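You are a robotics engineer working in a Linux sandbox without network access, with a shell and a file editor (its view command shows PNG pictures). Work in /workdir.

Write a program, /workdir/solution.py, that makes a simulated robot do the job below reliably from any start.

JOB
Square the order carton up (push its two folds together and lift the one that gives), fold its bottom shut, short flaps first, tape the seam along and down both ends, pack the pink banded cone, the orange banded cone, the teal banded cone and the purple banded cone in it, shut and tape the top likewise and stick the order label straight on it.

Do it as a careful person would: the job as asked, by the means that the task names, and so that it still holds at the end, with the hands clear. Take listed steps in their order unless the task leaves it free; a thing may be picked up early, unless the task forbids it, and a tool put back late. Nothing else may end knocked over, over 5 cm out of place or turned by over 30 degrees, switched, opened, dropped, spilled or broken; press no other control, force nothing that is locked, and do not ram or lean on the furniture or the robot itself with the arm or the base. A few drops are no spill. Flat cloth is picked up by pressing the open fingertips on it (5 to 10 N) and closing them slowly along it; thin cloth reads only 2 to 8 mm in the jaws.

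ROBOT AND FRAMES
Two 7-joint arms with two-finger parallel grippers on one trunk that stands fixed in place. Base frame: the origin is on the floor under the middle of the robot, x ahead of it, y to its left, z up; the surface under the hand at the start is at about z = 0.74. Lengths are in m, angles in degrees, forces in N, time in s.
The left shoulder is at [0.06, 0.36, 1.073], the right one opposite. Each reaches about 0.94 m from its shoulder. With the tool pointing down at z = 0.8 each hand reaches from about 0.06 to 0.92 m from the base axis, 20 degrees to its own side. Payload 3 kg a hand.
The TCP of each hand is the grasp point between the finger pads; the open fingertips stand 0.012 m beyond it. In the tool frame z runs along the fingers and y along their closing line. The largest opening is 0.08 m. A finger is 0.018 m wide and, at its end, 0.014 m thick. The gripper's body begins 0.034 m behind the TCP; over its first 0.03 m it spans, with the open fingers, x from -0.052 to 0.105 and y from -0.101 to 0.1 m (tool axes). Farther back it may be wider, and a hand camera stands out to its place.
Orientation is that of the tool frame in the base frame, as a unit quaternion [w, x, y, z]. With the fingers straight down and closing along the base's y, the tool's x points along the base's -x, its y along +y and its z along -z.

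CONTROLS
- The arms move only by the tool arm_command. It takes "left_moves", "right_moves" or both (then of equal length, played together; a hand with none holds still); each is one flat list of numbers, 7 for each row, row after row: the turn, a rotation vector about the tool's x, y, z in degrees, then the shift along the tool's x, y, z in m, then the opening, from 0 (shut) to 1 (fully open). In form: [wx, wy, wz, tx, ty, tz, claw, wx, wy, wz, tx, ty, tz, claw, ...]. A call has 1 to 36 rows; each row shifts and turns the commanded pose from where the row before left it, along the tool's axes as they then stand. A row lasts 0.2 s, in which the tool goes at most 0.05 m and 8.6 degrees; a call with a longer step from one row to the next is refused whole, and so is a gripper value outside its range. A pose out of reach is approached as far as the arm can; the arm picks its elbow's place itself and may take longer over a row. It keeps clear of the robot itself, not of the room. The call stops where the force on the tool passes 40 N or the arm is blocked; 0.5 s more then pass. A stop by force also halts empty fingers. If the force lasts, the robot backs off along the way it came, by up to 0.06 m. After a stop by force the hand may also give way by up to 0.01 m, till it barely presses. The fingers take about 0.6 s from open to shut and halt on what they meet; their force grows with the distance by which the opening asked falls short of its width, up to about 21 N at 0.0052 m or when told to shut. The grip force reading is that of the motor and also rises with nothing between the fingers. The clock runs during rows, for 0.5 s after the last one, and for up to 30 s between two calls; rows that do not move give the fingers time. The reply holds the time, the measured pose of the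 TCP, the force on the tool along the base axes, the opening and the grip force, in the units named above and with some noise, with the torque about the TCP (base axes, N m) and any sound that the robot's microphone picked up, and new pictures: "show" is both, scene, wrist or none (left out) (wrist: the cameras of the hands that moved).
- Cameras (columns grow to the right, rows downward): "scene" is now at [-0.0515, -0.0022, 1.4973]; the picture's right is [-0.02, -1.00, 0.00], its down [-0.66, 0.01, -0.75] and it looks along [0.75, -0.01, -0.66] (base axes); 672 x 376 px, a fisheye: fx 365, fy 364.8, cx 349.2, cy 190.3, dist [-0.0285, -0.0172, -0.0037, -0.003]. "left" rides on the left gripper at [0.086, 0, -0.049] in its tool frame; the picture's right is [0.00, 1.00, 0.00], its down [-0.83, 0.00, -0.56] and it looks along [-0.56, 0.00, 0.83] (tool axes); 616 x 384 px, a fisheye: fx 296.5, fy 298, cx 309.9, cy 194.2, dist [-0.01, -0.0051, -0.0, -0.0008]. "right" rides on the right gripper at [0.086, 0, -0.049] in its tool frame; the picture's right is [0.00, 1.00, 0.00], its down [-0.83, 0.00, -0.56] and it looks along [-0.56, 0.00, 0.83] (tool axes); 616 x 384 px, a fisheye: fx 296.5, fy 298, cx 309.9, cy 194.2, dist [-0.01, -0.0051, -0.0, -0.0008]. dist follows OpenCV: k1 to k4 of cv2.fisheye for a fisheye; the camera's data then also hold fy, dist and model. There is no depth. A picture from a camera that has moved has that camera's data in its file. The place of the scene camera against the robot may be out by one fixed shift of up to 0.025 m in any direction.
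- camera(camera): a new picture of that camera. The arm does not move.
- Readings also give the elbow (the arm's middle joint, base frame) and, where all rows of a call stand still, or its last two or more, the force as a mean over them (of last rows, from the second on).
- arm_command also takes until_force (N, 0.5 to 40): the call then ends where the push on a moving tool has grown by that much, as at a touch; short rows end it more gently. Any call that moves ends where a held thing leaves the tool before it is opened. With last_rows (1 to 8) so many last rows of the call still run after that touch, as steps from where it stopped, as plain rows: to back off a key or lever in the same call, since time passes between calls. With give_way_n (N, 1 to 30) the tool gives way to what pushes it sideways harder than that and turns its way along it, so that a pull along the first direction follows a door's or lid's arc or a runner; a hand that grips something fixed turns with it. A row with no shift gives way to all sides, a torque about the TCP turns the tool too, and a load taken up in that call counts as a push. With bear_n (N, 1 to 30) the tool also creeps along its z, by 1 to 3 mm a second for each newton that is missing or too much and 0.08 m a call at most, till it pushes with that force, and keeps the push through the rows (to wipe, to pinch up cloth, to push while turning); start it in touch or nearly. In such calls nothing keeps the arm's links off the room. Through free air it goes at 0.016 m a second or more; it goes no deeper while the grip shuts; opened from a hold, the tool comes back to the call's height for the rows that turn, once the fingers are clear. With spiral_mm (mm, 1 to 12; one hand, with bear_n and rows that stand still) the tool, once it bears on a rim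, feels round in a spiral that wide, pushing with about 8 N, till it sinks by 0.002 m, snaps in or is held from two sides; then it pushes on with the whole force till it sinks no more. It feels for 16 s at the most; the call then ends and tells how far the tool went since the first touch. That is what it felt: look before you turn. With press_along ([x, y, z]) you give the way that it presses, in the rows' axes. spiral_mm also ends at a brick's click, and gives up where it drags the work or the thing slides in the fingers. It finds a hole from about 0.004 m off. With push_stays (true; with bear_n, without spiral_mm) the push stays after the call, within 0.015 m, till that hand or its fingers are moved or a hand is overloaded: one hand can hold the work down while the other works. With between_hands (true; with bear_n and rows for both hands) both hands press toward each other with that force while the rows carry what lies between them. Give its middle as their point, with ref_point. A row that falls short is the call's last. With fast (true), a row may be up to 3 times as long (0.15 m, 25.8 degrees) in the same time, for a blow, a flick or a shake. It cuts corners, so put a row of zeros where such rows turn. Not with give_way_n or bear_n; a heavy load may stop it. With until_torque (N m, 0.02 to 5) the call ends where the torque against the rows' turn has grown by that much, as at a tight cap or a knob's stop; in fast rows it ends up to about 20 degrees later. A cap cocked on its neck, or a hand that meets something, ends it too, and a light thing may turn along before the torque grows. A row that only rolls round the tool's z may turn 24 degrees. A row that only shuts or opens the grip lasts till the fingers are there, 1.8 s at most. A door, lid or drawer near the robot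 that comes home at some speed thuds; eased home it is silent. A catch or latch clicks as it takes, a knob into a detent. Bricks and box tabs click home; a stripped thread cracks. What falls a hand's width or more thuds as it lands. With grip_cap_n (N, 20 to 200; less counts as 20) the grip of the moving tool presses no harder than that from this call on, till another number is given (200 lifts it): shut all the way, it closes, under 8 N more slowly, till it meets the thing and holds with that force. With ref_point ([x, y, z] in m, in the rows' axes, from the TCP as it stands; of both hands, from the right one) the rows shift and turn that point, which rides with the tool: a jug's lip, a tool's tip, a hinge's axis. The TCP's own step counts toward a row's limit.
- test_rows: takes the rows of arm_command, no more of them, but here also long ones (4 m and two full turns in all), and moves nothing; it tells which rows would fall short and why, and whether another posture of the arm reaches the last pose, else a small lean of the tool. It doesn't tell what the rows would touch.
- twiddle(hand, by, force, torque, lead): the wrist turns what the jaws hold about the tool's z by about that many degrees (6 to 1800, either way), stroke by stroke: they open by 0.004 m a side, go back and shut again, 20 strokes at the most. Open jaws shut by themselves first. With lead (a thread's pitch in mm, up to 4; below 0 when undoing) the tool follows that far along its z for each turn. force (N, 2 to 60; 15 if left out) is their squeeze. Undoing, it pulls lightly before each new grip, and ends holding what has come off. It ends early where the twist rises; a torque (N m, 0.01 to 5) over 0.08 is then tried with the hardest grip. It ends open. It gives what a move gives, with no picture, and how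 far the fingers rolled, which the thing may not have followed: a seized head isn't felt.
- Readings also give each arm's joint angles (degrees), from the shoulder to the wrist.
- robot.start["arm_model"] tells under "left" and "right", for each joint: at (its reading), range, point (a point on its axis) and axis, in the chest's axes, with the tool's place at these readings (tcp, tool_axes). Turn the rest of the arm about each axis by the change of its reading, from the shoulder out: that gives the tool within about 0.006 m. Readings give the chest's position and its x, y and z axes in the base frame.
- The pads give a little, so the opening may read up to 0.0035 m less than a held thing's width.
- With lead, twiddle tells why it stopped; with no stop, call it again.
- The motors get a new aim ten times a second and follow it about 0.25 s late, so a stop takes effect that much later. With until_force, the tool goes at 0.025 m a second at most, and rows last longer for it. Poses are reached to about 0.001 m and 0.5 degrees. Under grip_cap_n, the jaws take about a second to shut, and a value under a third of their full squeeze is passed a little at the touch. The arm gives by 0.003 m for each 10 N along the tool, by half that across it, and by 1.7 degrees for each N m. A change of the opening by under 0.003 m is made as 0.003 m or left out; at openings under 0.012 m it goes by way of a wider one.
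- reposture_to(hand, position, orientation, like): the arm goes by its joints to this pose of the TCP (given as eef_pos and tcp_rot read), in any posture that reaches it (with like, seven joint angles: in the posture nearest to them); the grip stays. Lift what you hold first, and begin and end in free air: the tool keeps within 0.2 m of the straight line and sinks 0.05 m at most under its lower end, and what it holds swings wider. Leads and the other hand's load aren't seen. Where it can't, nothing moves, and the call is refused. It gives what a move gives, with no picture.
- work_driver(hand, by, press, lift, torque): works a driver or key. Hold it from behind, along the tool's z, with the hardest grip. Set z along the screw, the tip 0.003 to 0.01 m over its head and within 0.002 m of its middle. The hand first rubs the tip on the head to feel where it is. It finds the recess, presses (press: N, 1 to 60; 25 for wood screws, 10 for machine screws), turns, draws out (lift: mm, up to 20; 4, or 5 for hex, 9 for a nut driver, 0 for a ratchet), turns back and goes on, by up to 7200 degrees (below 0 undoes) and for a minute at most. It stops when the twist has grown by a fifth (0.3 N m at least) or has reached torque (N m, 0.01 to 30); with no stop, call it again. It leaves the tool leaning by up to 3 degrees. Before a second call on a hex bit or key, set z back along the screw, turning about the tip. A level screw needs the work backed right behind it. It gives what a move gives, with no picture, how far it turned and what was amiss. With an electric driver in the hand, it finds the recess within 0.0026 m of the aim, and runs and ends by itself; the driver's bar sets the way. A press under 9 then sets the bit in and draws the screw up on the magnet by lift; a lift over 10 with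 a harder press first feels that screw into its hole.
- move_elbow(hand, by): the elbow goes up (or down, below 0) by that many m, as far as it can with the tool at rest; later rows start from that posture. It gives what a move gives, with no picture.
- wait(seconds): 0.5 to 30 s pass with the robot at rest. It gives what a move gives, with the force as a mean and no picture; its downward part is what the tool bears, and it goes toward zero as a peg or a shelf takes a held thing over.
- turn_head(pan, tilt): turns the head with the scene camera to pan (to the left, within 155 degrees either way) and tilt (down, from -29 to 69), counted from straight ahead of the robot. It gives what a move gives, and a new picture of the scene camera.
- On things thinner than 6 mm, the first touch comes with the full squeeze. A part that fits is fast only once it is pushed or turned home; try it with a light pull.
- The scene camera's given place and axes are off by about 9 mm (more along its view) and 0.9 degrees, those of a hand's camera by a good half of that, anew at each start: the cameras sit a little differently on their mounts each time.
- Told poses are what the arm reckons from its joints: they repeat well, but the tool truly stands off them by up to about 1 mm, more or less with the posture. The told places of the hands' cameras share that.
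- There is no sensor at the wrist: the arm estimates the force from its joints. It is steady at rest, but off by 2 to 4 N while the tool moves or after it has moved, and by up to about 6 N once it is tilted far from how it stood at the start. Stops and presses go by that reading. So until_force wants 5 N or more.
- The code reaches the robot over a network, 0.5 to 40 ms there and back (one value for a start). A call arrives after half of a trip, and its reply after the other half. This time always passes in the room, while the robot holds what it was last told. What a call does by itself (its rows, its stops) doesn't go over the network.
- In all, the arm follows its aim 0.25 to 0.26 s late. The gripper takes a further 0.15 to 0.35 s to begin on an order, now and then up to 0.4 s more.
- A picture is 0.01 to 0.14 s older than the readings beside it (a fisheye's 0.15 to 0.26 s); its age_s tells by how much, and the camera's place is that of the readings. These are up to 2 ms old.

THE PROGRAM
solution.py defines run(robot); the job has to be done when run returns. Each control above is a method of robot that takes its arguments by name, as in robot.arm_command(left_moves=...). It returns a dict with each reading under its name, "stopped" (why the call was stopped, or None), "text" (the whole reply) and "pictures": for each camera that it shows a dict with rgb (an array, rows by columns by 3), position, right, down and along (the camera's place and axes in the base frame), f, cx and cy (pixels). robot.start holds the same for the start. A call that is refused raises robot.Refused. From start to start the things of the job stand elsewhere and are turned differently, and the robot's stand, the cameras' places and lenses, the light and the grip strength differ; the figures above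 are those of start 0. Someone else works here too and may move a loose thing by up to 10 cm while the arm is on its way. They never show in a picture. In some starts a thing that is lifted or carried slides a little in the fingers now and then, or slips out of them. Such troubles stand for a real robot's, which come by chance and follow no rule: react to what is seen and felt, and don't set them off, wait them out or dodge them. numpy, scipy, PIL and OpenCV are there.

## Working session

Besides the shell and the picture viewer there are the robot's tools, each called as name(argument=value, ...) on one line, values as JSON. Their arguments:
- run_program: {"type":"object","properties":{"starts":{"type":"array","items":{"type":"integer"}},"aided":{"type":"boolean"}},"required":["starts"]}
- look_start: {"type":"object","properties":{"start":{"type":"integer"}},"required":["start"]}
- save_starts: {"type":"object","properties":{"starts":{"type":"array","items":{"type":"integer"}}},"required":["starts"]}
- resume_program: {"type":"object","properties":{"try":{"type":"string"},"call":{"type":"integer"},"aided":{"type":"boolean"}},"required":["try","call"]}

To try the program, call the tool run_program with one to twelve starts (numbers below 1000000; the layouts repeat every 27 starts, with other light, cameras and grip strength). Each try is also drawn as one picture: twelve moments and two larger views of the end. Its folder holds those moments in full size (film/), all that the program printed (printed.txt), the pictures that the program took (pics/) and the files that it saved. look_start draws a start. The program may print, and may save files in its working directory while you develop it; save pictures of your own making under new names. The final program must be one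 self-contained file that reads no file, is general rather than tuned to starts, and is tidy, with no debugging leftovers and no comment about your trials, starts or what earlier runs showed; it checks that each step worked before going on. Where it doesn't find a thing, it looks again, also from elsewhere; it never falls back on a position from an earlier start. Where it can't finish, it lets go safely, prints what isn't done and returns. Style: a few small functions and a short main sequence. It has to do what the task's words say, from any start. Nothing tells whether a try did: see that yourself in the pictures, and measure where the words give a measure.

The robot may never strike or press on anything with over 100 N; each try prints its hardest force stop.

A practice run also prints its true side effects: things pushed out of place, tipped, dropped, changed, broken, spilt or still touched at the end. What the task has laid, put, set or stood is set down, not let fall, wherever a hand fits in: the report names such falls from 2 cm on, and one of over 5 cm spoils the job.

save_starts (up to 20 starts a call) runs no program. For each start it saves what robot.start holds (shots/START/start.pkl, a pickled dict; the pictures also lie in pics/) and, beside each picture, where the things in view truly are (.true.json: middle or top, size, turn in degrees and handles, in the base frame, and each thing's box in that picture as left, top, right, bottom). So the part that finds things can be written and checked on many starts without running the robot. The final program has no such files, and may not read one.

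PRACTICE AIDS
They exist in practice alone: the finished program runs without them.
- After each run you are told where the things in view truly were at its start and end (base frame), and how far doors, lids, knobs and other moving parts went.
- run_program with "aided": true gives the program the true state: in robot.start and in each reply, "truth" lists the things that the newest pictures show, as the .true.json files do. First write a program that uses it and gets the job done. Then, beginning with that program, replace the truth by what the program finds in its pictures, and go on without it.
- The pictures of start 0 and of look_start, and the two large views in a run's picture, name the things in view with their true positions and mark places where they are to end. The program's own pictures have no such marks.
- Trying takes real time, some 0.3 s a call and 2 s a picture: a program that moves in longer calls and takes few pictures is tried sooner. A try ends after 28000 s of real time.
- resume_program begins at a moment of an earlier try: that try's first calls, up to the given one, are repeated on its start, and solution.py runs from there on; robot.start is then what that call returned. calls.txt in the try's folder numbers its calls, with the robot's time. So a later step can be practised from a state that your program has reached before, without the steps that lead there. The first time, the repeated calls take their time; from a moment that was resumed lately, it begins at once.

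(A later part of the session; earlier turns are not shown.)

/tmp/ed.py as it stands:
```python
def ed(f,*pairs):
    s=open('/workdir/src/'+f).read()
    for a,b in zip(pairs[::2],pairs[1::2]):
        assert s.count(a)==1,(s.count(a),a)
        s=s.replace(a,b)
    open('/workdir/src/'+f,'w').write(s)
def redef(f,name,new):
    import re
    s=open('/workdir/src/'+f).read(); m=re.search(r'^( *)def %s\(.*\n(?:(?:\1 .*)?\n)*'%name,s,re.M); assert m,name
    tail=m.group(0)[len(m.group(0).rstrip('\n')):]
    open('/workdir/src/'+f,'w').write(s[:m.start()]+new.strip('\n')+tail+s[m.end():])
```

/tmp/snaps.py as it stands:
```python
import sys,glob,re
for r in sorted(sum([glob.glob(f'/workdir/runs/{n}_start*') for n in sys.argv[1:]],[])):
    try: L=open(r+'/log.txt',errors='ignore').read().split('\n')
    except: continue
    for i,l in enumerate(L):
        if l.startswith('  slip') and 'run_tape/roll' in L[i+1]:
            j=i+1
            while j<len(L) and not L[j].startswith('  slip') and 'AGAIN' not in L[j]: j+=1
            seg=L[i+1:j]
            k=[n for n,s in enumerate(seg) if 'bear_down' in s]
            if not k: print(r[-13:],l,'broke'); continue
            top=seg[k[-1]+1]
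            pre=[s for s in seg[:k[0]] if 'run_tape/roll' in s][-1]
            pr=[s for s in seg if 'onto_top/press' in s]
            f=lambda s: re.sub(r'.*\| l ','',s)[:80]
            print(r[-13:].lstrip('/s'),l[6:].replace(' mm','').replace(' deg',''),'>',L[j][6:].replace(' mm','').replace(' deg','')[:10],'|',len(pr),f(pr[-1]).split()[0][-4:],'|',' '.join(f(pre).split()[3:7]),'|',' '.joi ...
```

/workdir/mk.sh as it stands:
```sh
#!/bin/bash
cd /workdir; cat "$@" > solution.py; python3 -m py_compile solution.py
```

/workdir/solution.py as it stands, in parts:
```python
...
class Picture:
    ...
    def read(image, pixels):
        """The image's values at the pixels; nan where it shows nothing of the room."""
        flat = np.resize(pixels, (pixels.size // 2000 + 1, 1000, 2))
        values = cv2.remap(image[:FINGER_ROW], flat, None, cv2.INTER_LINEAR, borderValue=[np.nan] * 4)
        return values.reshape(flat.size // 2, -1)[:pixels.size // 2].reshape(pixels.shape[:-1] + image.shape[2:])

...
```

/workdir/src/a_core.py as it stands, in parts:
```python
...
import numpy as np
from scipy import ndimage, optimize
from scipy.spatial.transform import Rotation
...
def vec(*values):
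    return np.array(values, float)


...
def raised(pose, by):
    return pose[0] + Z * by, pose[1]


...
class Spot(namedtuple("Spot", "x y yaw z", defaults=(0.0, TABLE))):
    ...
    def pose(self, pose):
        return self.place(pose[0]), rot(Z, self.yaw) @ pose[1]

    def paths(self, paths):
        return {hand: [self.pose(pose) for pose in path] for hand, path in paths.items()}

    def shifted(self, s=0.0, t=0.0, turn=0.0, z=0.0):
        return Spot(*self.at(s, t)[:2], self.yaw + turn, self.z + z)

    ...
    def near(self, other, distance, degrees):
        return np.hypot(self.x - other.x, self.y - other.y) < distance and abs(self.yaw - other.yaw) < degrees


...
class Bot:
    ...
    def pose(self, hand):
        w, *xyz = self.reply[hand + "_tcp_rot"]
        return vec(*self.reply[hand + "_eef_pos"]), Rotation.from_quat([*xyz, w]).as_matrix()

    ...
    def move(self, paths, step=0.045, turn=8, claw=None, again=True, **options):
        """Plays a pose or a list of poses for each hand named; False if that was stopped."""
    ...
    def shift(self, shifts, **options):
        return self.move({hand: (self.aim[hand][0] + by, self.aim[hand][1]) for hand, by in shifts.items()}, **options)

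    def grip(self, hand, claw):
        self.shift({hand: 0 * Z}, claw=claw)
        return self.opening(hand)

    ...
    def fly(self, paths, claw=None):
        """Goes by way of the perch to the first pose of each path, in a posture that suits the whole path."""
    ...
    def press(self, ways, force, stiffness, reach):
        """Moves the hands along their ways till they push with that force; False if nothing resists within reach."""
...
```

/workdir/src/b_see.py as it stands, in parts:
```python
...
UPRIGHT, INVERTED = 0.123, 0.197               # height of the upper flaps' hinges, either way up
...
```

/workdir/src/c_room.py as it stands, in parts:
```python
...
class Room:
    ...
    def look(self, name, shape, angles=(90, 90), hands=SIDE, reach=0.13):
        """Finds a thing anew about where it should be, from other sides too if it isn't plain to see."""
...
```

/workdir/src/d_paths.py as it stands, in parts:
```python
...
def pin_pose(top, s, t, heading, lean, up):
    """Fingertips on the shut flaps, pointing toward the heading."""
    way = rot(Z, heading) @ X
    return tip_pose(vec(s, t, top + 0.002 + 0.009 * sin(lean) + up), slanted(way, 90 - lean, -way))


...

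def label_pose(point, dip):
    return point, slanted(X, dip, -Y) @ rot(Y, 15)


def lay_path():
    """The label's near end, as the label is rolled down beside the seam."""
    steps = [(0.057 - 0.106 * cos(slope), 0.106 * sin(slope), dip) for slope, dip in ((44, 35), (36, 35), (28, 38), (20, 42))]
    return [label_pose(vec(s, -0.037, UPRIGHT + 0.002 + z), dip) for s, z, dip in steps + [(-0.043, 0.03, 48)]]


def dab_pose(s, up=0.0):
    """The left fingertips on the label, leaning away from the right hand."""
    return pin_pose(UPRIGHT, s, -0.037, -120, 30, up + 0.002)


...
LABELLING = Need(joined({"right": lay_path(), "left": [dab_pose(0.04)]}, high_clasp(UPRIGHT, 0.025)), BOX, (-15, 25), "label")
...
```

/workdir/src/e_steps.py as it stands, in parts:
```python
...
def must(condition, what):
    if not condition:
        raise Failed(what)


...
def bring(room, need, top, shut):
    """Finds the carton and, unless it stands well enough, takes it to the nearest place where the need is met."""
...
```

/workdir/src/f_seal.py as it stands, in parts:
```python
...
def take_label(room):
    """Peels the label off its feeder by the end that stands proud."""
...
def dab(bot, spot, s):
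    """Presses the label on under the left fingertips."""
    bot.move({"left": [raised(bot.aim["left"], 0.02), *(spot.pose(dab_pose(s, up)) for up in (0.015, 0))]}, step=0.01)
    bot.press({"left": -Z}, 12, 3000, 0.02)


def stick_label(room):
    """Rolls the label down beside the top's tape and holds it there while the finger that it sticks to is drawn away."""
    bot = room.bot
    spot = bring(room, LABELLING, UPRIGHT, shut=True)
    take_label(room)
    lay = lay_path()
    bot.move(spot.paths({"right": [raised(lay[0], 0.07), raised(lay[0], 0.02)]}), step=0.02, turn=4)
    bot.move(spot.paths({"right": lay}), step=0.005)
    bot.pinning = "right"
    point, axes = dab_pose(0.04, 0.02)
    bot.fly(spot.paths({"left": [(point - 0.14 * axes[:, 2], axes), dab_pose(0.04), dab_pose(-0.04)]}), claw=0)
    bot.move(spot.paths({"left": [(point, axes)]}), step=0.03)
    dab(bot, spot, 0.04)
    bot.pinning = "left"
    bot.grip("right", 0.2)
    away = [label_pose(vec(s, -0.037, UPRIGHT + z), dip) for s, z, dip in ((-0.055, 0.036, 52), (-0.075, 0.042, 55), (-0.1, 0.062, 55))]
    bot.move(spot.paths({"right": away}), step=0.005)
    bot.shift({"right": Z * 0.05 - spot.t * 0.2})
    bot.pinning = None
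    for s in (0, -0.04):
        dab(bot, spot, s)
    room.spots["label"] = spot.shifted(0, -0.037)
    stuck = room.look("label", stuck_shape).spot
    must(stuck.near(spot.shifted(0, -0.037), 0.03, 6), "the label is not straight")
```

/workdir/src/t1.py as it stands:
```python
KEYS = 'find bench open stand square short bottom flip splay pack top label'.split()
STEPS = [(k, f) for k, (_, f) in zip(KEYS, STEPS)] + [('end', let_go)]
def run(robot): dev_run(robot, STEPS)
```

View /workdir/v/a.png

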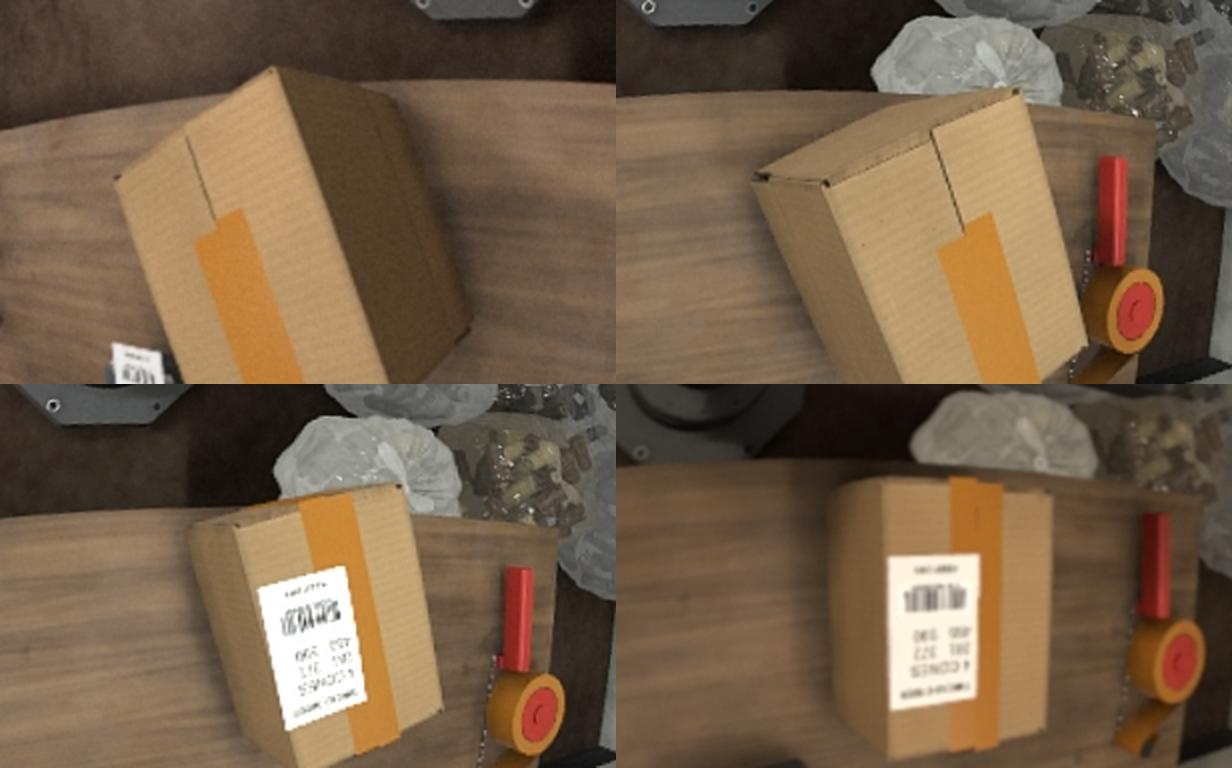

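```bash
cd /workdir && sed -n 130,143p runs/110_start3013/log.txt | cut -c1-150; python3 /tmp/snaps.py 110 | cut -c1-200
```

```text
[249 415] seal/take_gun | l 614,367,770 e0,0,0 a0 F-1,1,1 o64 
[250 416] seal/take_gun | l 613,367,770 e0,0,0 a0 F-1,1,-1 o22 
[251 417] seal/take_gun | l 614,367,870 e0,1,0 a1 F0,0,-3 o22 
[252 419] seal/take_gun | l 613,367,1069 e-1,0,-1 a0 F-1,-1,-4 o22 
  slip 2.4 mm 4.7 deg grip 38.1
[258 429] run_tape/roll | l 423,-12,1072 e0,0,0 a0 F-5,0,-3 o22 T0.32 O22.0 
[259 430] along_wall/roll | l 436,-8,1071 e-1,-1,0 a2 F-10,0,-3 o22 T-0.98 O22.1 
[260 431] along_wall/roll | l 436,-7,1071 e-2,-1,0 a2 F-10,-1,-2 o22 T-0.92 O22.3 
[261 432] along_wall/roll | l 436,-8,1071 e-2,-2,0 a2 F-11,-2,-5 o23 T-1.06 O22.9 
[262 433] along_wall/roll | l 435,-7,1090 e-2,-1,-1 a2 F-12,0,-4 o23 T-0.95 O23.4 
[263 434] along_wall/roll | l 435,-7,1090 e-2,-1,-1 a3 F-13,-2,-3 o24 T-1.04 O23.8 
[264 434] along_wall/roll | l 435,-7,1090 e-2,-1,-1 a3 F-12,-2,-2 o24 T-1.06 O24.3 
[265 436] along_wall/roll | l 435,-8,1110 e-2,-2,-1 a3 F-12,-1,-4 o25 T-1.22 O24.8 
[266 436] along_wall/roll | l 435,-8,1111 e-2,-2,-1 a3 F-11,-1,-4 o25 T-1.29 O25.4 
110_start3002  -0.1 9.3 grip 36.4 >  0.1 9.6 g | 5 1129 | F-3,3,6 o22 T0.69 O21.8 | e0,0,3 a1 F-3,2,4 o22 T-0.09 O21.8
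110_start3002  -0.1 8.8 grip 35.5 >  -0.1 9.0  | 4 1056 | F-3,2,4 o22 T0.50 O21.8 | e0,0,3 a1 F-5,4,5 o22 T-0.47 O21.8
110_start3009  0.4 8.2 grip 39.2 >  -0.0 8.8  | 4 1130 | F-3,3,0 o22 T0.32 O21.8 | e-1,-1,1 a1 F-3,4,2 o22 T-0.51 O21.8
110_start3009  -0.7 7.6 grip 39.1 >  -0.0 7.8  | 4 1056 | F-4,4,1 o22 T0.15 O21.8 | e0,1,2 a1 F-4,4,0 o22 T-0.32 O21.8
110_start3010  -1.7 30.0 grip 21.2 >  3.0 29.4  | 4 1130 | F-3,-5,3 o22 T0.30 O21.9 | e-1,1,4 a1 F-3,-4,3 o22 T-0.35 O21.9
110_start3010  -1.8 28.8 grip 20.5 >  0.8 28.7  | 4 1056 | F-5,-4,3 o22 T0.35 O21.9 | e-1,0,3 a1 F-5,-4,5 o22 T-0.47 O21.9
110_start3011  0.4 7.6 grip 44.9 >  0.4 8.2 g | 4 1130 | F0,2,2 o22 T0.62 O21.9 | e1,0,2 a0 F1,3,3 o22 T0.01 O21.9
110_start3011  -1.4 7.5 grip 44.6 >  -1.1 7.8  | 4 1055 | F0,0,2 o22 T0.64 O21.9 | e0,0,2 a0 F-1,2,0 o22 T-0.12 O21.9
110_start3012  -2.2 11.9 grip 22.3 >  1.4 29.9  | 3 1131 | F-2,0,4 o22 T0.47 O21.9 | e0,0,2 a1 F-4,-2,6 o22 T-0.31 O21.9
110_start3012  -2.4 17.5 grip 22.3 >  -1.2 18.9 | 4 1055 | F-5,2,5 o22 T0.36 O21.9 | e0,1,2 a1 F-6,0,4 o22 T-0.24 O21.9
110_start3013  2.4 4.7 grip 38.1 >  6.9 5.3 g | 5 1133 | F-5,0,4 o22 T0.52 O22.0 | e0,1,2 a0 F-5,1,6 o22 T0.24 O22.0
110_start3013  1.5 4.8 grip 37.7 >  2.8 4.4 g | 5 1130 | F-6,1,5 o22 T0.44 O22.0 | e1,1,2 a1 F-3,1,6 o22 T0.04 O22.0
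110_start3013  0.6 5.6 grip 37.8 >  1.2 5.4 g | 5 1053 | F-5,1,4 o22 T0.49 O22.0 | e1,0,2 a1 F-4,2,5 o22 T-0.05 O22.0
110_start3014  -2.0 8.7 grip 25.9 >  -0.0 9.6  | 4 1128 | F-1,2,4 o22 T0.44 O21.8 | e0,0,1 a1 F-1,1,4 o22 T-0.29 O21.8
110_start3014  -0.4 9.3 grip 26.2 >  1.8 10.0  | 4 1056 | F-2,0,3 o22 T0.46 O21.8 | e1,0,2 a1 F-2,1,4 o22 T-0.13 O21.8
110_start3015  -0.8 10.7 grip 39.5 >  -1.1 11.0 | 4 1130 | F-5,-4,2 o22 T0.19 O21.9 | e-1,0,2 a1 F-4,-3,4 o22 T-0.44 O21.9
110_start3015  -0.1 10.1 grip 39.5 >  -0.6 10.3 | 3 1059 | F-4,-3,0 o22 T0.07 O21.9 | e0,0,2 a0 F-5,-5,-1 o22 T-0.35 O21.9
110_start3016  -2.5 10.7 grip 44.3 >  -1.2 10.6 | 4 1129 | F7,1,2 o22 T0.19 O22.0 | e1,0,2 a1 F6,2,2 o22 T-0.33 O22.0
110_start3016  -1.3 10.1 grip 44.4 >  -0.4 10.4 | 3 1056 | F5,1,4 o22 T0.30 O22.0 | e0,1,2 a0 F5,1,3 o22 T-0.33 O22.0
110_start3017  -2.2 9.6 grip 44.1 >  -2.3 10.2 | 4 1128 | F-3,0,-1 o22 T0.28 O21.9 | e1,0,2 a1 F-2,1,4 o22 T-0.43 O21.9
110_start3017  -1.5 9.3 grip 44.1 >  -1.6 9.7  | 4 1054 | F-2,2,3 o22 T0.36 O21.9 | e0,0,2 a1 F-1,1,2 o22 T-0.41 O21.9
```

```bash
cd /workdir && ./mk.sh src/[a-z]_*.py && wc solution.py && python3 - <<'E'
import ast,re,collections
src=open('/workdir/solution.py').read(); tree=ast.parse(src)
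names=collections.Counter(re.findall(r'[A-Za-z_]\w*',src))
for n in ast.walk(tree):
    if isinstance(n,(ast.FunctionDef,ast.ClassDef)) and names[n.name]<2: print('unused',n.name)
    if isinstance(n,ast.Name) and isinstance(n.ctx,ast.Store) and names[n.id]<2 and n.id!='_': print('unused var',n.id)
    if isinstance(n,(ast.Import,ast.ImportFrom)):
        for a in n.names:
            if names[(a.asname or a.name)]<2: print('unused import',a.name)
    if isinstance(n,ast.FunctionDef):
        seg=ast.get_source_segment(src,n); c=collections.Counter(re.findall(r'[A-Za-z_]\w*',seg))
        for m in ast.walk(n):
            if isinstance(m,ast.Name) and isinstance(m.ctx,ast.Store) and c[m.id]<2 and m.id!='_': print('unused local',n.name,m.id)
        for a in n.args.args:
            if c[a.arg]<2 and a.arg not in('_','self'): print('unused arg',n.name,a.arg)
        if n.end_lineno-n.lineno>24: print('long',n.name,n.end_lineno-n.lineno)
print(max(len(l) for l in src.split('\n')), sum(len(l)>130 for l in src.split('\n')))
E
grep -n "open(\|pickle\|truth\|print(" solution.py; grep -n "#" solution.py | cut -c1-170 | grep -v -- "-----"
```

```text
 1608 10036 80252 solution.py
unused import optimize
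136 5
785:def footprint(points):
934:BOX = footprint(corners(90, 0))
958:    thin, wide = (Spot(0, 0, 90 - diagonal(angle)[1], 0).place(footprint(corners(angle, 0))) for angle in (22, 125))
1130:    way = room.route(footprint(corners(angle, 0)), hanging, goal)
1606:            print("Stopped: %s. Not done: %s." % (trouble, ", ".join(name for name, _ in STEPS[number:])))
16:CRUISE = 1.13                    # a hand at this height clears everything on the table
17:TIP = 0.012                      # the fingertips stand this far beyond the TCP
184:        self.pinning = None      # the hand that has to stay where it is, holding flaps down
229:        played = min(map(int, short.values()), default=36)    # a row that falls short ends the call for both hands
292:WOOD = vec(4.88, 4.67, 4.44)     # log of the table's colour in neutral light
293:FINGER_ROW = 292                 # the fingers hide what is below this row of a hand's picture
397:UPRIGHT, INVERTED = 0.123, 0.197               # height of the upper flaps' hinges, either way up
398:Shape = namedtuple("Shape", "patches lines")   # points of each colour, and edges, in a thing's own frame
606:# Boxes (s, s, t, t, z, z) to keep out of; those that end under the table's top count only for the carton's footprint.
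614:LANES = {"gun": (-0.215, -0.15, -0.075, 0.14, -1, -0.04), "label": (-0.2, -0.04, -0.11, 0.06, -1, -0.04)}    # to take them by
874:ROLLER = vec(0.184, 0.034, 0)    # the tape gun's roller, from the grasp on its handle
875:HUB = vec(0.0772, -0.027, -0.0246)    # and the middle of its roll's upper face
876:PRYING = 0.00035                 # the jaws open by this for each degree that the handle is twisted between them
878:NEAR_END = [(-0.12, -depth, -3) for depth in (0.05, 0.03, 0.01)]    # the roller's places and leans on the end walls
880:DROOP = 14                       # the gun's weight turns it in the jaws, by up to twice this
932:# What a step wants room for, how the carton may be turned for it, and what is to be taken from beside the carton.
936:STANDING = Spot(0, 0.03, 0, 0).paths({"right": pinch_path(29, -1) + stand_path(29, -1)[::4]})    # opening moves it to the left
952:SQUARING_TURN = 15               # the carton is turned to the right by this much while it is squared
966:BENCH = Spot(0.56, 0.06, 10)     # where both arms work best on the carton, if there is room
967:ASIDE = -0.59                    # the right wrist stays to the left of this while it does
1242:PLACES = (0.02, 0.048), (-0.02, 0.016), (0.02, -0.016), (-0.02, -0.048)    # of the cones in the carton
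1413:    gun.roll((-0.075, 0.01, -8))    # leaning back keeps the handle off the right wrist
1468:            continue    # the carton has slid, so the right hand may miss one flap
```

```bash
cd /workdir && python3 - <<'E'
exec(open('/tmp/ed.py').read())
ed('a_core.py', 'from scipy import ndimage, optimize', 'from scipy import ndimage', 'has to stay where it is, holding flaps down', 'has to stay where it is, holding the work')
ed('d_paths.py', '''def label_pose(point, dip):''', '''LABEL_LINE = -0.037              # the label lies this far to the left of the top's seam


def label_pose(point, dip):''',
'''vec(s, -0.037, UPRIGHT + 0.002 + z), dip) for s, z, dip in steps + [(-0.043, 0.03, 48)]]
''', '''vec(s, LABEL_LINE, UPRIGHT + 0.002 + z), dip) for s, z, dip in steps + [(-0.043, 0.03, 48)]]


def peel_path():
    """Draws the lower finger out from under the laid label, whose glue sticks to it."""
    steps = (-0.055, 0.036, 52), (-0.075, 0.042, 55), (-0.1, 0.062, 55)
    return [label_pose(vec(s, LABEL_LINE, UPRIGHT + z), dip) for s, z, dip in steps]
''', 'pin_pose(UPRIGHT, s, -0.037, -120', 'pin_pose(UPRIGHT, s, LABEL_LINE, -120')
ed('d_paths.py', 'LABEL_LINE = -0.037              # the label lies this far to the left of the top\'s seam', 'LABEL_LINE = -0.037              # the label\'s place across the top, to the right of the seam')
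redef('f_seal.py', 'stick_label', '''
def hold_label(bot, spot):
    """Brings the left hand onto the far end of the label that the right hand still holds."""
    point, axes = dab_pose(0.04, 0.02)
    bot.pinning = "right"
    bot.fly(spot.paths({"left": [(point - 0.14 * axes[:, 2], axes), dab_pose(0.04), dab_pose(-0.04)]}), claw=0)
    bot.pinning = None
    bot.move({"left": spot.pose((point, axes))}, step=0.03)
    dab(bot, spot, 0.04)


def stick_label(room):
    """Rolls the label down on the carton's top and presses it on."""
    bot = room.bot
    spot = bring(room, LABELLING, UPRIGHT, shut=True)
    take_label(room)
    lay = lay_path()
    bot.move(spot.paths({"right": [raised(lay[0], 0.07), raised(lay[0], 0.02)]}), step=0.02, turn=4)
    bot.move(spot.paths({"right": lay}), step=0.005)
    hold_label(bot, spot)
    bot.grip("right", 0.2)
    bot.move(spot.paths({"right": peel_path()}), step=0.005)
    bot.shift({"right": Z * 0.05 - spot.t * 0.2})
    for s in (0, -0.04):
        dab(bot, spot, s)
    place = room.spots["label"] = spot.shifted(0, LABEL_LINE)
    must(room.look("label", stuck_shape).spot.near(place, 0.03, 6), "the label is not straight")
''')
ed('f_seal.py', '''    bot.press({"left": -Z}, 12, 3000, 0.02)''', '''    bot.press({"left": -Z}, 12, 3000, 0.02)''')
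E
./mk.sh src/[a-z]_*.py src/dbg.py src/t1.py; awk 'length>130{print FILENAME": "FNR": "length}' src/[a-z]_*.py
```

```text
src/c_room.py: 141: 132
src/d_paths.py: 106: 133
src/d_paths.py: 174: 131
src/d_paths.py: 195: 132
```

run_program(starts=[3018,3019,3020,3021,3022,3023,3031,3034])

```text
start 3018: the program ran to its end; ended at 1163 s after 686 calls; force stops 0; side effects: none; picture: runs/111_start3018/film.png
truly, at the start (base frame, m): pink banded cone middle [0.405, -0.046, 0.787], turned 34.0 degrees; order carton inside top [0.528, 0.203, 0.819], turned -77.0 degrees; orange banded cone middle [0.43, -0.168, 0.787], turned 174.0 degrees; teal banded cone middle [0.486, -0.083, 0.787], turned 156.0 degrees; purple banded cone middle [0.667, -0.254, 0.787], turned -117.0 degrees; order label middle [0.693, -0.098, 0.815], turned -80.0 degrees; order carton left wall middle [0.575, 0.245, 0.748], turned to 2.0 degrees (shut 90.0, open 0.0); order carton left top flap middle [0.667, 0.266, 0.748], turned to 0.0 degrees (shut 90.0, open 0.0); order carton front top flap middle [0.678, 0.238, 0.742], turned to -0.0 degrees (shut 90.0, open 0.0); order carton left bottom flap middle [0.482, 0.223, 0.748], turned to 0.0 degrees (shut 90.0, open 0.0); order carton front bottom flap middle [0.485, 0.193, 0.742], turned to -0.0 degrees (shut 90.0, open 0.0); order carton back wall middle [0.616, 0.069, 0.751], turned to 178.0 degrees (shut 90.0, open 0.0); red tape gun middle [0.606, 0.437, 0.769], turned 4.0 degrees; order carton back top flap middle [0.712, 0.092, 0.751], turned to 0.0 degrees (shut 90.0, open 0.0); label feeder middle [0.719, -0.094, 0.777], turned -80.0 degrees; order carton back bottom flap middle [0.52, 0.047, 0.751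], turned to 0.0 degrees (shut 90.0, open 0.0)
truly, at the end (base frame, m): order carton middle [0.466, 0.114, 0.802], turned 10.0 degrees; order label middle [0.492, 0.004, 0.866], turned -81.0 degrees; order carton front top flap middle [0.473, 0.076, 0.863], turned to 90.2 degrees (shut 90.0, open 0.0); order carton right top flap middle [0.545, 0.051, 0.859], turned to 90.0 degrees (shut 90.0, open 0.0); order carton left top flap middle [0.41, 0.025, 0.859], turned to 90.0 degrees (shut 90.0, open 0.0); order carton back top flap middle [0.483, 0.0, 0.863], turned to 90.3 degrees (shut 90.0, open 0.0); order carton back wall middle [0.49, -0.038, 0.802], turned to 88.8 degrees (shut 90.0, open 0.0)
truly, parts that move: order carton left wall turns from 90 (shut) to 0 (open) degrees: 2 at the start, 2 to 135 on the way, 91.2 at the end; order carton left top flap turns from 90 (shut) to 0 (open) degrees: 0 at the start, -23.7 to 90.8 on the way, 90 at the end; order carton front top flap turns from 90 (shut) to 0 (open) degrees: -0 at the start, -49 to 90.4 on the way, 90.2 at the end; order carton left bottom flap turns from 90 (shut) to 0 (open) degrees: 0 at the start, 0 to 96.4 on the way, 89.7 at the end; order carton front bottom flap turns from 90 (shut) to 0 (open) degrees: -0 at the start, -0 to 90.3 on the way, 90 at the end; order carton back wall turns from 90 (shut) to 0 (open) degrees: 178 at the start, 45 to 178 on the way, 88.8 at the end; order carton back top flap turns from 90 (shut) to 0 (open) degrees: 0 at the start, -49 to 90.4 on the way, 90.3 at the end; order carton back bottom flap turns from 90 (shut) to 0 (open) degrees: 0 at the start, -24.7 to 90.3 on the way, 90 at the end

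start 3019: the program ran to its end; ended at 1188 s after 686 calls; force stops 0; side effects: none; picture: runs/111_start3019/film.png
truly, at the start (base frame, m): pink banded cone middle [0.479, -0.284, 0.787], turned -75.0 degrees; order carton inside top [0.538, 0.113, 0.818], turned -88.0 degrees; orange banded cone middle [0.443, -0.189, 0.787], turned 71.0 degrees; teal banded cone middle [0.77, 0.071, 0.787], turned -177.0 degrees; purple banded cone middle [0.43, -0.1, 0.787], turned -58.0 degrees; order label middle [0.642, -0.22, 0.815], turned -114.0 degrees; order carton left top flap middle [0.686, 0.149, 0.748], turned to 0.0 degrees (shut 90.0, open 0.0); order carton left wall middle [0.591, 0.145, 0.748], turned to 2.0 degrees (shut 90.0, open 0.0); order carton front top flap middle [0.691, 0.119, 0.742], turned to 0.0 degrees (shut 90.0, open 0.0); red tape gun middle [0.637, 0.325, 0.769], turned -3.0 degrees; label feeder middle [0.666, -0.231, 0.777], turned -114.0 degrees; order carton left bottom flap middle [0.496, 0.141, 0.748], turned to 0.0 degrees (shut 90.0, open 0.0); order carton front bottom flap middle [0.493, 0.111, 0.742], turned to 0.0 degrees (shut 90.0, open 0.0); order carton back top flap middle [0.697, -0.031, 0.751], turned to 0.0 degrees (shut 90.0, open 0.0); order carton back wall middle [0.598, -0.035, 0.751], turned to 178.0 degrees (shut 90.0, open 0.0); order carton back bottom flap middle [0.499, -0.039, 0.751], turned to 0.0 degrees (shut 90.0, open 0.0)
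truly, at the end (base frame, m): order carton middle [0.498, 0.098, 0.802], turned 0.0 degrees; order label middle [0.5, -0.016, 0.865], turned -90.0 degrees; order carton front top flap middle [0.498, 0.06, 0.863], turned to 90.2 degrees (shut 90.0, open 0.0); order carton back top flap middle [0.494, -0.017, 0.863], turned to 90.3 degrees (shut 90.0, open 0.0); order carton right top flap middle [0.565, 0.022, 0.859], turned to 90.0 degrees (shut 90.0, open 0.0); order carton left top flap middle [0.428, 0.021, 0.859], turned to 90.0 degrees (shut 90.0, open 0.0); order carton back wall middle [0.494, -0.055, 0.802], turned to 88.7 degrees (shut 90.0, open 0.0); label feeder middle [0.666, -0.231, 0.777], turned -114.0 degrees; red tape gun middle [0.636, 0.323, 0.769], turned -2.0 degrees
truly, parts that move: order carton left top flap turns from 90 (shut) to 0 (open) degrees: 0 at the start, -24.1 to 92.2 on the way, 90 at the end; order carton left wall turns from 90 (shut) to 0 (open) degrees: 2 at the start, 2 to 135 on the way, 91.3 at the end; order carton front top flap turns from 90 (shut) to 0 (open) degrees: 0 at the start, -48.6 to 90.4 on the way, 90.2 at the end; order carton left bottom flap turns from 90 (shut) to 0 (open) degrees: 0 at the start, 0 to 98.4 on the way, 89.7 at the end; order carton front bottom flap turns from 90 (shut) to 0 (open) degrees: 0 at the start, -1.4 to 90.3 on the way, 90 at the end; order carton back top flap turns from 90 (shut) to 0 (open) degrees: 0 at the start, -49 to 90.4 on the way, 90.3 at the end; order carton back wall turns from 90 (shut) to 0 (open) degrees: 178 at the start, 45 to 178 on the way, 88.7 at the end; order carton back bottom flap turns from 90 (shut) to 0 (open) degrees: 0 at the start, -21.1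 to 90.3 on the way, 90 at the end

start 3020: the program ran to its end; ended at 1161 s after 683 calls; force stops 0; side effects: none; picture: runs/111_start3020/film.png
truly, at the start (base frame, m): pink banded cone middle [0.34, -0.103, 0.787], turned -3.0 degrees; order carton inside top [0.404, 0.194, 0.818], turned -84.0 degrees; orange banded cone middle [0.503, -0.168, 0.787], turned 64.0 degrees; teal banded cone middle [0.644, 0.068, 0.787], turned 112.0 degrees; purple banded cone middle [0.49, -0.287, 0.787], turned -40.0 degrees; order label middle [0.618, -0.103, 0.815], turned -112.0 degrees; order carton left top flap middle [0.549, 0.24, 0.748], turned to 0.0 degrees (shut 90.0, open 0.0); order carton front top flap middle [0.556, 0.211, 0.742], turned to 0.0 degrees (shut 90.0, open 0.0); order carton back top flap middle [0.573, 0.062, 0.751], turned to 0.0 degrees (shut 90.0, open 0.0); order carton left wall middle [0.455, 0.23, 0.748], turned to 2.0 degrees (shut 90.0, open 0.0); order carton back wall middle [0.474, 0.051, 0.751], turned to 178.0 degrees (shut 90.0, open 0.0); leaflet middle [0.847, 0.091, 0.873], turned -88.0 degrees; order carton right wall middle [0.478, 0.021, 0.744], turned to 2.0 degrees (shut 90.0, open 0.0); label feeder middle [0.642, -0.113, 0.777], turned -112.0 degrees; red tape gun middle [0.577, 0.434, 0.769], turned 0.0 degrees; order carton left bottom flap middle [0.361, 0.22, 0.748], turned to 0.0 degrees (shut 90.0, open 0.0)
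truly, at the end (base frame, m): order carton middle [0.458, 0.219, 0.802], turned 5.0 degrees; order label middle [0.474, 0.106, 0.865], turned -86.0 degrees; order carton front top flap middle [0.461, 0.181, 0.863], turned to 90.2 degrees (shut 90.0, open 0.0); order carton right top flap middle [0.531, 0.149, 0.859], turned to 90.0 degrees (shut 90.0, open 0.0); order carton back top flap middle [0.464, 0.103, 0.863], turned to 90.3 degrees (shut 90.0, open 0.0); order carton left top flap middle [0.394, 0.135, 0.859], turned to 90.0 degrees (shut 90.0, open 0.0); order carton left wall middle [0.356, 0.133, 0.802], turned to 91.3 degrees (shut 90.0, open 0.0); order carton back wall middle [0.467, 0.065, 0.802], turned to 88.7 degrees (shut 90.0, open 0.0)
truly, parts that move: order carton left top flap turns from 90 (shut) to 0 (open) degrees: 0 at the start, -24.3 to 90.8 on the way, 90 at the end; order carton front top flap turns from 90 (shut) to 0 (open) degrees: 0 at the start, -48.5 to 90.4 on the way, 90.2 at the end; order carton back top flap turns from 90 (shut) to 0 (open) degrees: 0 at the start, -48.3 to 90.4 on the way, 90.3 at the end; order carton left wall turns from 90 (shut) to 0 (open) degrees: 2 at the start, 2 to 135 on the way, 91.3 at the end; order carton back wall turns from 90 (shut) to 0 (open) degrees: 178 at the start, 45 to 178 on the way, 88.7 at the end; order carton right wall turns from 90 (shut) to 0 (open) degrees: 2 at the start, 2 to 135 on the way, 91.3 at the end; order carton left bottom flap turns from 90 (shut) to 0 (open) degrees: 0 at the start, 0 to 98 on the way, 89.7 at the end; order carton right bottom flap turns from 90 (shut) to 0 (open) degrees: -0 at the start, -0 to 99.2 on the way, 89.7 at the end

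start 3021: the program ran to its end; ended at 1163 s after 669 calls; force stops 0; side effects: none; picture: runs/111_start3021/film.png
truly, at the start (base frame, m): pink banded cone middle [0.588, -0.173, 0.787], turned -102.0 degrees; order carton inside top [0.54, 0.222, 0.818], turned -91.0 degrees; orange banded cone middle [0.495, -0.178, 0.787], turned -111.0 degrees; teal banded cone middle [0.559, -0.099, 0.787], turned -127.0 degrees; purple banded cone middle [0.613, -0.252, 0.787], turned -21.0 degrees; order label middle [0.743, -0.128, 0.815], turned -118.0 degrees; order carton left wall middle [0.595, 0.251, 0.748], turned to 2.0 degrees (shut 90.0, open 0.0); order carton left top flap middle [0.69, 0.25, 0.748], turned to 0.0 degrees (shut 90.0, open 0.0); order carton front top flap middle [0.694, 0.22, 0.742], turned to 0.0 degrees (shut 90.0, open 0.0); order carton left bottom flap middle [0.5, 0.253, 0.748], turned to 0.0 degrees (shut 90.0, open 0.0); red tape gun middle [0.661, 0.414, 0.769], turned 1.0 degrees; order carton front bottom flap middle [0.496, 0.223, 0.742], turned to 0.0 degrees (shut 90.0, open 0.0); order carton back wall middle [0.593, 0.071, 0.751], turned to 178.0 degrees (shut 90.0, open 0.0); order carton back top flap middle [0.691, 0.07, 0.751], turned to 0.0 degrees (shut 90.0, open 0.0); order carton back bottom flap middle [0.494, 0.073, 0.751], turned to 0.0 degrees (shut 90.0, open 0.0); order carton right wall middle [0.592, 0.041, 0.744], turned to 2.0 degrees (shut 90.0, open 0.0)
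truly, at the end (base frame, m): order carton middle [0.546, 0.194, 0.802], turned 9.0 degrees; order label middle [0.567, 0.08, 0.865], turned -81.0 degrees; order carton front top flap middle [0.552, 0.156, 0.863], turned to 90.2 degrees (shut 90.0, open 0.0); order carton left top flap middle [0.488, 0.105, 0.859], turned to 90.0 degrees (shut 90.0, open 0.0); order carton right top flap middle [0.624, 0.13, 0.859], turned to 90.0 degrees (shut 90.0, open 0.0); order carton back top flap middle [0.56, 0.079, 0.863], turned to 90.3 degrees (shut 90.0, open 0.0); order carton left wall middle [0.45, 0.101, 0.802], turned to 91.7 degrees (shut 90.0, open 0.0); order carton back wall middle [0.566, 0.041, 0.802], turned to 88.3 degrees (shut 90.0, open 0.0)
truly, parts that move: order carton left wall turns from 90 (shut) to 0 (open) degrees: 2 at the start, 2 to 135 on the way, 91.7 at the end; order carton left top flap turns from 90 (shut) to 0 (open) degrees: 0 at the start, -24 to 90.5 on the way, 90 at the end; order carton front top flap turns from 90 (shut) to 0 (open) degrees: 0 at the start, -48.6 to 90.4 on the way, 90.2 at the end; order carton left bottom flap turns from 90 (shut) to 0 (open) degrees: 0 at the start, 0 to 99 on the way, 89.7 at the end; order carton front bottom flap turns from 90 (shut) to 0 (open) degrees: 0 at the start, -1.4 to 90.3 on the way, 90 at the end; order carton back wall turns from 90 (shut) to 0 (open) degrees: 178 at the start, 45 to 178 on the way, 88.3 at the end; order carton back top flap turns from 90 (shut) to 0 (open) degrees: 0 at the start, -48.5 to 90.4 on the way, 90.3 at the end; order carton back bottom flap turns from 90 (shut) to 0 (open) degrees: 0 at the start, -23.8 to 90.3 on the way, 90 at the end

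start 3022: the program ran to its end; ended at 1090 s after 636 calls; force stops 0; side effects: none; picture: runs/111_start3022/film.png
truly, at the start (base frame, m): pink banded cone middle [0.498, 0.127, 0.787], turned 134.0 degrees; order carton inside top [0.664, 0.194, 0.819], turned -83.0 degrees; orange banded cone middle [0.472, -0.096, 0.787], turned -139.0 degrees; teal banded cone middle [0.591, -0.223, 0.787], turned 105.0 degrees; purple banded cone middle [0.491, -0.242, 0.787], turned -85.0 degrees; order label middle [0.728, -0.172, 0.815], turned -86.0 degrees; label feeder middle [0.754, -0.17, 0.777], turned -86.0 degrees; order carton left bottom flap middle [0.62, 0.219, 0.748], turned to 0.0 degrees (shut 90.0, open 0.0); order carton front bottom flap middle [0.62, 0.188, 0.742], turned to -0.0 degrees (shut 90.0, open 0.0); red tape gun middle [0.604, 0.407, 0.769], turned -1.0 degrees; order carton left wall middle [0.715, 0.231, 0.748], turned to 2.0 degrees (shut 90.0, open 0.0); order carton right bottom flap middle [0.647, 0.01, 0.744], turned to -0.0 degrees (shut 90.0, open 0.0); order carton back bottom flap middle [0.639, 0.04, 0.751], turned to 0.0 degrees (shut 90.0, open 0.0); order carton right wall middle [0.741, 0.022, 0.744], turned to 2.0 degrees (shut 90.0, open 0.0); order carton back wall middle [0.737, 0.052, 0.751], turned to 178.0 degrees (shut 90.0, open 0.0); order carton left top flap middle [0.809, 0.243, 0.748], turned to 0.0 degrees (shut 90.0, open 0.0)
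truly, at the end (base frame, m): order carton middle [0.499, 0.069, 0.802], turned 5.0 degrees; order label middle [0.512, -0.045, 0.865], turned -85.0 degrees; order carton back top flap middle [0.506, -0.046, 0.863], turned to 90.3 degrees (shut 90.0, open 0.0); order carton front top flap middle [0.503, 0.031, 0.863], turned to 90.2 degrees (shut 90.0, open 0.0); order carton left top flap middle [0.436, -0.014, 0.859], turned to 90.0 degrees (shut 90.0, open 0.0); order carton back wall middle [0.509, -0.084, 0.802], turned to 88.6 degrees (shut 90.0, open 0.0); order carton right top flap middle [0.573, 0.0, 0.859], turned to 90.0 degrees (shut 90.0, open 0.0)
truly, parts that move: order carton left bottom flap turns from 90 (shut) to 0 (open) degrees: 0 at the start, 0 to 99 on the way, 89.7 at the end; order carton front bottom flap turns from 90 (shut) to 0 (open) degrees: -0 at the start, -0 to 90.3 on the way, 90 at the end; order carton left wall turns from 90 (shut) to 0 (open) degrees: 2 at the start, 2 to 135 on the way, 91.4 at the end; order carton right bottom flap turns from 90 (shut) to 0 (open) degrees: -0 at the start, -0 to 100.1 on the way, 89.7 at the end; order carton back bottom flap turns from 90 (shut) to 0 (open) degrees: 0 at the start, -16.4 to 90.3 on the way, 90 at the end; order carton right wall turns from 90 (shut) to 0 (open) degrees: 2 at the start, 2 to 135 on the way, 91.4 at the end; order carton back wall turns from 90 (shut) to 0 (open) degrees: 178 at the start, 45 to 178 on the way, 88.6 at the end; order carton left top flap turns from 90 (shut) to 0 (open) degrees: 0 at the start, -23.9 to 90.7 on the way, 90 at the end

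start 3023: the program ran to its end; ended at 1295 s after 754 calls; force stops 0; side effects: none; picture: runs/111_start3023/film.png
truly, at the start (base frame, m): pink banded cone middle [0.331, -0.175, 0.787], turned -63.0 degrees; order carton inside top [0.473, 0.186, 0.818], turned -118.0 degrees; orange banded cone middle [0.42, -0.236, 0.787], turned 69.0 degrees; teal banded cone middle [0.349, -0.082, 0.787], turned -121.0 degrees; purple banded cone middle [0.438, -0.152, 0.787], turned 18.0 degrees; order label middle [0.644, -0.053, 0.815], turned -93.0 degrees; leaflet middle [0.834, 0.255, 0.873], turned -80.0 degrees; order carton left top flap middle [0.619, 0.144, 0.748], turned to 0.0 degrees (shut 90.0, open 0.0); order carton left wall middle [0.535, 0.188, 0.748], turned to 2.0 degrees (shut 90.0, open 0.0); order carton front top flap middle [0.609, 0.115, 0.742], turned to 0.0 degrees (shut 90.0, open 0.0); order carton left bottom flap middle [0.451, 0.232, 0.748], turned to 0.0 degrees (shut 90.0, open 0.0); order carton front bottom flap middle [0.434, 0.207, 0.742], turned to 0.0 degrees (shut 90.0, open 0.0); label feeder middle [0.67, -0.054, 0.777], turned -93.0 degrees; red tape gun middle [0.505, 0.48, 0.769], turned 8.0 degrees; order carton back top flap middle [0.54, -0.018, 0.751], turned to 0.0 degrees (shut 90.0, open 0.0); order carton back wall middle [0.452, 0.028, 0.751], turned to 178.0 degrees (shut 90.0, open 0.0)
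truly, at the end (base frame, m): order carton middle [0.445, 0.207, 0.802], turned 2.0 degrees; order label middle [0.454, 0.092, 0.865], turned -89.0 degrees; order carton front top flap middle [0.447, 0.169, 0.863], turned to 90.2 degrees (shut 90.0, open 0.0); order carton right top flap middle [0.514, 0.133, 0.859], turned to 89.9 degrees (shut 90.0, open 0.0); order carton back top flap middle [0.445, 0.092, 0.863], turned to 90.2 degrees (shut 90.0, open 0.0); order carton left top flap middle [0.377, 0.127, 0.859], turned to 89.9 degrees (shut 90.0, open 0.0); order carton right wall middle [0.553, 0.133, 0.802], turned to 91.5 degrees (shut 90.0, open 0.0); order carton left wall middle [0.339, 0.127, 0.802], turned to 91.5 degrees (shut 90.0, open 0.0); order carton back wall middle [0.446, 0.053, 0.802], turned to 88.5 degrees (shut 90.0, open 0.0)
truly, parts that move: order carton left top flap turns from 90 (shut) to 0 (open) degrees: 0 at the start, -23.2 to 90.6 on the way, 89.9 at the end; order carton left wall turns from 90 (shut) to 0 (open) degrees: 2 at the start, 2 to 135 on the way, 91.5 at the end; order carton front top flap turns from 90 (shut) to 0 (open) degrees: 0 at the start, -48.8 to 90.4 on the way, 90.2 at the end; order carton left bottom flap turns from 90 (shut) to 0 (open) degrees: 0 at the start, 0 to 97.9 on the way, 89.7 at the end; order carton front bottom flap turns from 90 (shut) to 0 (open) degrees: 0 at the start, -1.4 to 90.3 on the way, 90 at the end; order carton back top flap turns from 90 (shut) to 0 (open) degrees: 0 at the start, -48.7 to 90.4 on the way, 90.2 at the end; order carton back wall turns from 90 (shut) to 0 (open) degrees: 178 at the start, 45 to 178 on the way, 88.5 at the end; order carton right wall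 turns from 90 (shut) to 0 (open) degrees: 2 at the start, 2 to 135 on the way, 91.5 at the end

start 3031: the program ran to its end; ended at 1212 s after 678 calls; force stops 0; side effects: none; picture: runs/111_start3031/film.png
truly, at the start (base frame, m): pink banded cone middle [0.88, -0.23, 0.787], turned 104.0 degrees; order carton inside top [0.584, 0.044, 0.818], turned -77.0 degrees; orange banded cone middle [0.635, -0.274, 0.787], turned -136.0 degrees; teal banded cone middle [0.554, -0.25, 0.787], turned -117.0 degrees; purple banded cone middle [0.653, -0.453, 0.787], turned -73.0 degrees; order label middle [0.783, -0.354, 0.815], turned -102.0 degrees; order carton left wall middle [0.631, 0.085, 0.748], turned to 2.0 degrees (shut 90.0, open 0.0); order carton left top flap middle [0.723, 0.106, 0.748], turned to 0.0 degrees (shut 90.0, open 0.0); order carton front top flap middle [0.734, 0.078, 0.742], turned to 0.0 degrees (shut 90.0, open 0.0); order carton back wall middle [0.67, -0.09, 0.751], turned to 178.0 degrees (shut 90.0, open 0.0); order carton back top flap middle [0.767, -0.068, 0.751], turned to 0.0 degrees (shut 90.0, open 0.0); order carton left bottom flap middle [0.538, 0.065, 0.748], turned to 0.0 degrees (shut 90.0, open 0.0); order carton front bottom flap middle [0.541, 0.034, 0.742], turned to 0.0 degrees (shut 90.0, open 0.0); order carton right wall middle [0.677, -0.12, 0.744], turned to 2.0 degrees (shut 90.0, open 0.0); order carton back bottom flap middle [0.574, -0.112, 0.751], turned to 0.0 degrees (shut 90.0, open 0.0); red tape gun middle [0.714, 0.268, 0.769], turned -1.0 degrees
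truly, at the end (base frame, m): order carton middle [0.568, 0.09, 0.802], turned 21.0 degrees; order label middle [0.613, -0.016, 0.865], turned -69.0 degrees; order carton front top flap middle [0.582, 0.054, 0.863], turned to 90.2 degrees (shut 90.0, open 0.0); order carton left top flap middle [0.53, -0.008, 0.859], turned to 90.0 degrees (shut 90.0, open 0.0); order carton back top flap middle [0.605, -0.019, 0.863], turned to 90.3 degrees (shut 90.0, open 0.0); order carton right top flap middle [0.657, 0.043, 0.859], turned to 90.0 degrees (shut 90.0, open 0.0); order carton back wall middle [0.619, -0.055, 0.802], turned to 88.4 degrees (shut 90.0, open 0.0)
truly, parts that move: order carton left wall turns from 90 (shut) to 0 (open) degrees: 2 at the start, 2 to 135 on the way, 91.6 at the end; order carton left top flap turns from 90 (shut) to 0 (open) degrees: 0 at the start, -25.1 to 90.5 on the way, 90 at the end; order carton front top flap turns from 90 (shut) to 0 (open) degrees: 0 at the start, -49 to 90.4 on the way, 90.2 at the end; order carton back wall turns from 90 (shut) to 0 (open) degrees: 178 at the start, 45 to 178 on the way, 88.4 at the end; order carton back top flap turns from 90 (shut) to 0 (open) degrees: 0 at the start, -48.7 to 90.4 on the way, 90.3 at the end; order carton left bottom flap turns from 90 (shut) to 0 (open) degrees: 0 at the start, 0 to 97.8 on the way, 89.7 at the end; order carton front bottom flap turns from 90 (shut) to 0 (open) degrees: 0 at the start, -1.5 to 90.3 on the way, 90 at the end; order carton right wall turns from 90 (shut) to 0 (open) degrees: 2 at the start, 2 to 135 on the way, 91.6 at the end

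start 3034: the program ran to its end; ended at 1173 s after 684 calls; force stops 0; side effects: none; picture: runs/111_start3034/film.png
truly, at the start (base frame, m): pink banded cone middle [0.542, -0.283, 0.787], turned 2.0 degrees; order carton inside top [0.455, 0.2, 0.818], turned -79.0 degrees; orange banded cone middle [0.469, -0.262, 0.787], turned 142.0 degrees; teal banded cone middle [0.419, -0.171, 0.787], turned 25.0 degrees; purple banded cone middle [0.653, -0.239, 0.787], turned 153.0 degrees; order label middle [0.564, -0.107, 0.815], turned -87.0 degrees; label feeder middle [0.59, -0.106, 0.777], turned -87.0 degrees; order carton back top flap middle [0.634, 0.081, 0.751], turned to 0.0 degrees (shut 90.0, open 0.0); order carton back wall middle [0.537, 0.063, 0.751], turned to 178.0 degrees (shut 90.0, open 0.0); order carton front top flap middle [0.606, 0.229, 0.742], turned to 0.0 degrees (shut 90.0, open 0.0); order carton left top flap middle [0.597, 0.258, 0.748], turned to 0.0 degrees (shut 90.0, open 0.0); order carton left wall middle [0.503, 0.24, 0.748], turned to 2.0 degrees (shut 90.0, open 0.0); leaflet middle [0.865, 0.222, 0.873], turned -86.0 degrees; order carton back bottom flap middle [0.439, 0.045, 0.751], turned to 0.0 degrees (shut 90.0, open 0.0); order carton right bottom flap middle [0.449, 0.016, 0.744], turned to -0.0 degrees (shut 90.0, open 0.0); order carton front bottom flap middle [0.412, 0.192, 0.742], turned to 0.0 degrees (shut 90.0, open 0.0)
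truly, at the end (base frame, m): order carton middle [0.465, 0.216, 0.802], turned 6.0 degrees; order label middle [0.482, 0.103, 0.865], turned -85.0 degrees; order carton front top flap middle [0.469, 0.178, 0.863], turned to 90.2 degrees (shut 90.0, open 0.0); order carton right top flap middle [0.54, 0.148, 0.859], turned to 90.0 degrees (shut 90.0, open 0.0); order carton back top flap middle [0.474, 0.101, 0.863], turned to 90.3 degrees (shut 90.0, open 0.0); order carton left top flap middle [0.403, 0.131, 0.859], turned to 90.0 degrees (shut 90.0, open 0.0); order carton left wall middle [0.365, 0.128, 0.802], turned to 91.3 degrees (shut 90.0, open 0.0); order carton back wall middle [0.478, 0.063, 0.802], turned to 88.7 degrees (shut 90.0, open 0.0); label feeder middle [0.589, -0.106, 0.777], turned -87.0 degrees
truly, parts that move: order carton back top flap turns from 90 (shut) to 0 (open) degrees: 0 at the start, -48.6 to 90.4 on the way, 90.3 at the end; order carton back wall turns from 90 (shut) to 0 (open) degrees: 178 at the start, 45 to 178 on the way, 88.7 at the end; order carton front top flap turns from 90 (shut) to 0 (open) degrees: 0 at the start, -48.6 to 90.4 on the way, 90.2 at the end; order carton left top flap turns from 90 (shut) to 0 (open) degrees: 0 at the start, -24.4 to 91 on the way, 90 at the end; order carton left wall turns from 90 (shut) to 0 (open) degrees: 2 at the start, 2 to 135 on the way, 91.3 at the end; order carton back bottom flap turns from 90 (shut) to 0 (open) degrees: 0 at the start, -16.5 to 90.3 on the way, 90 at the end; order carton right bottom flap turns from 90 (shut) to 0 (open) degrees: -0 at the start, -0 to 97.6 on the way, 89.7 at the end; order carton front bottom flap turns from 90 (shut) to 0 (open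) degrees: 0 at the start, -1.5 to 90.3 on the way, 90 at the end
```

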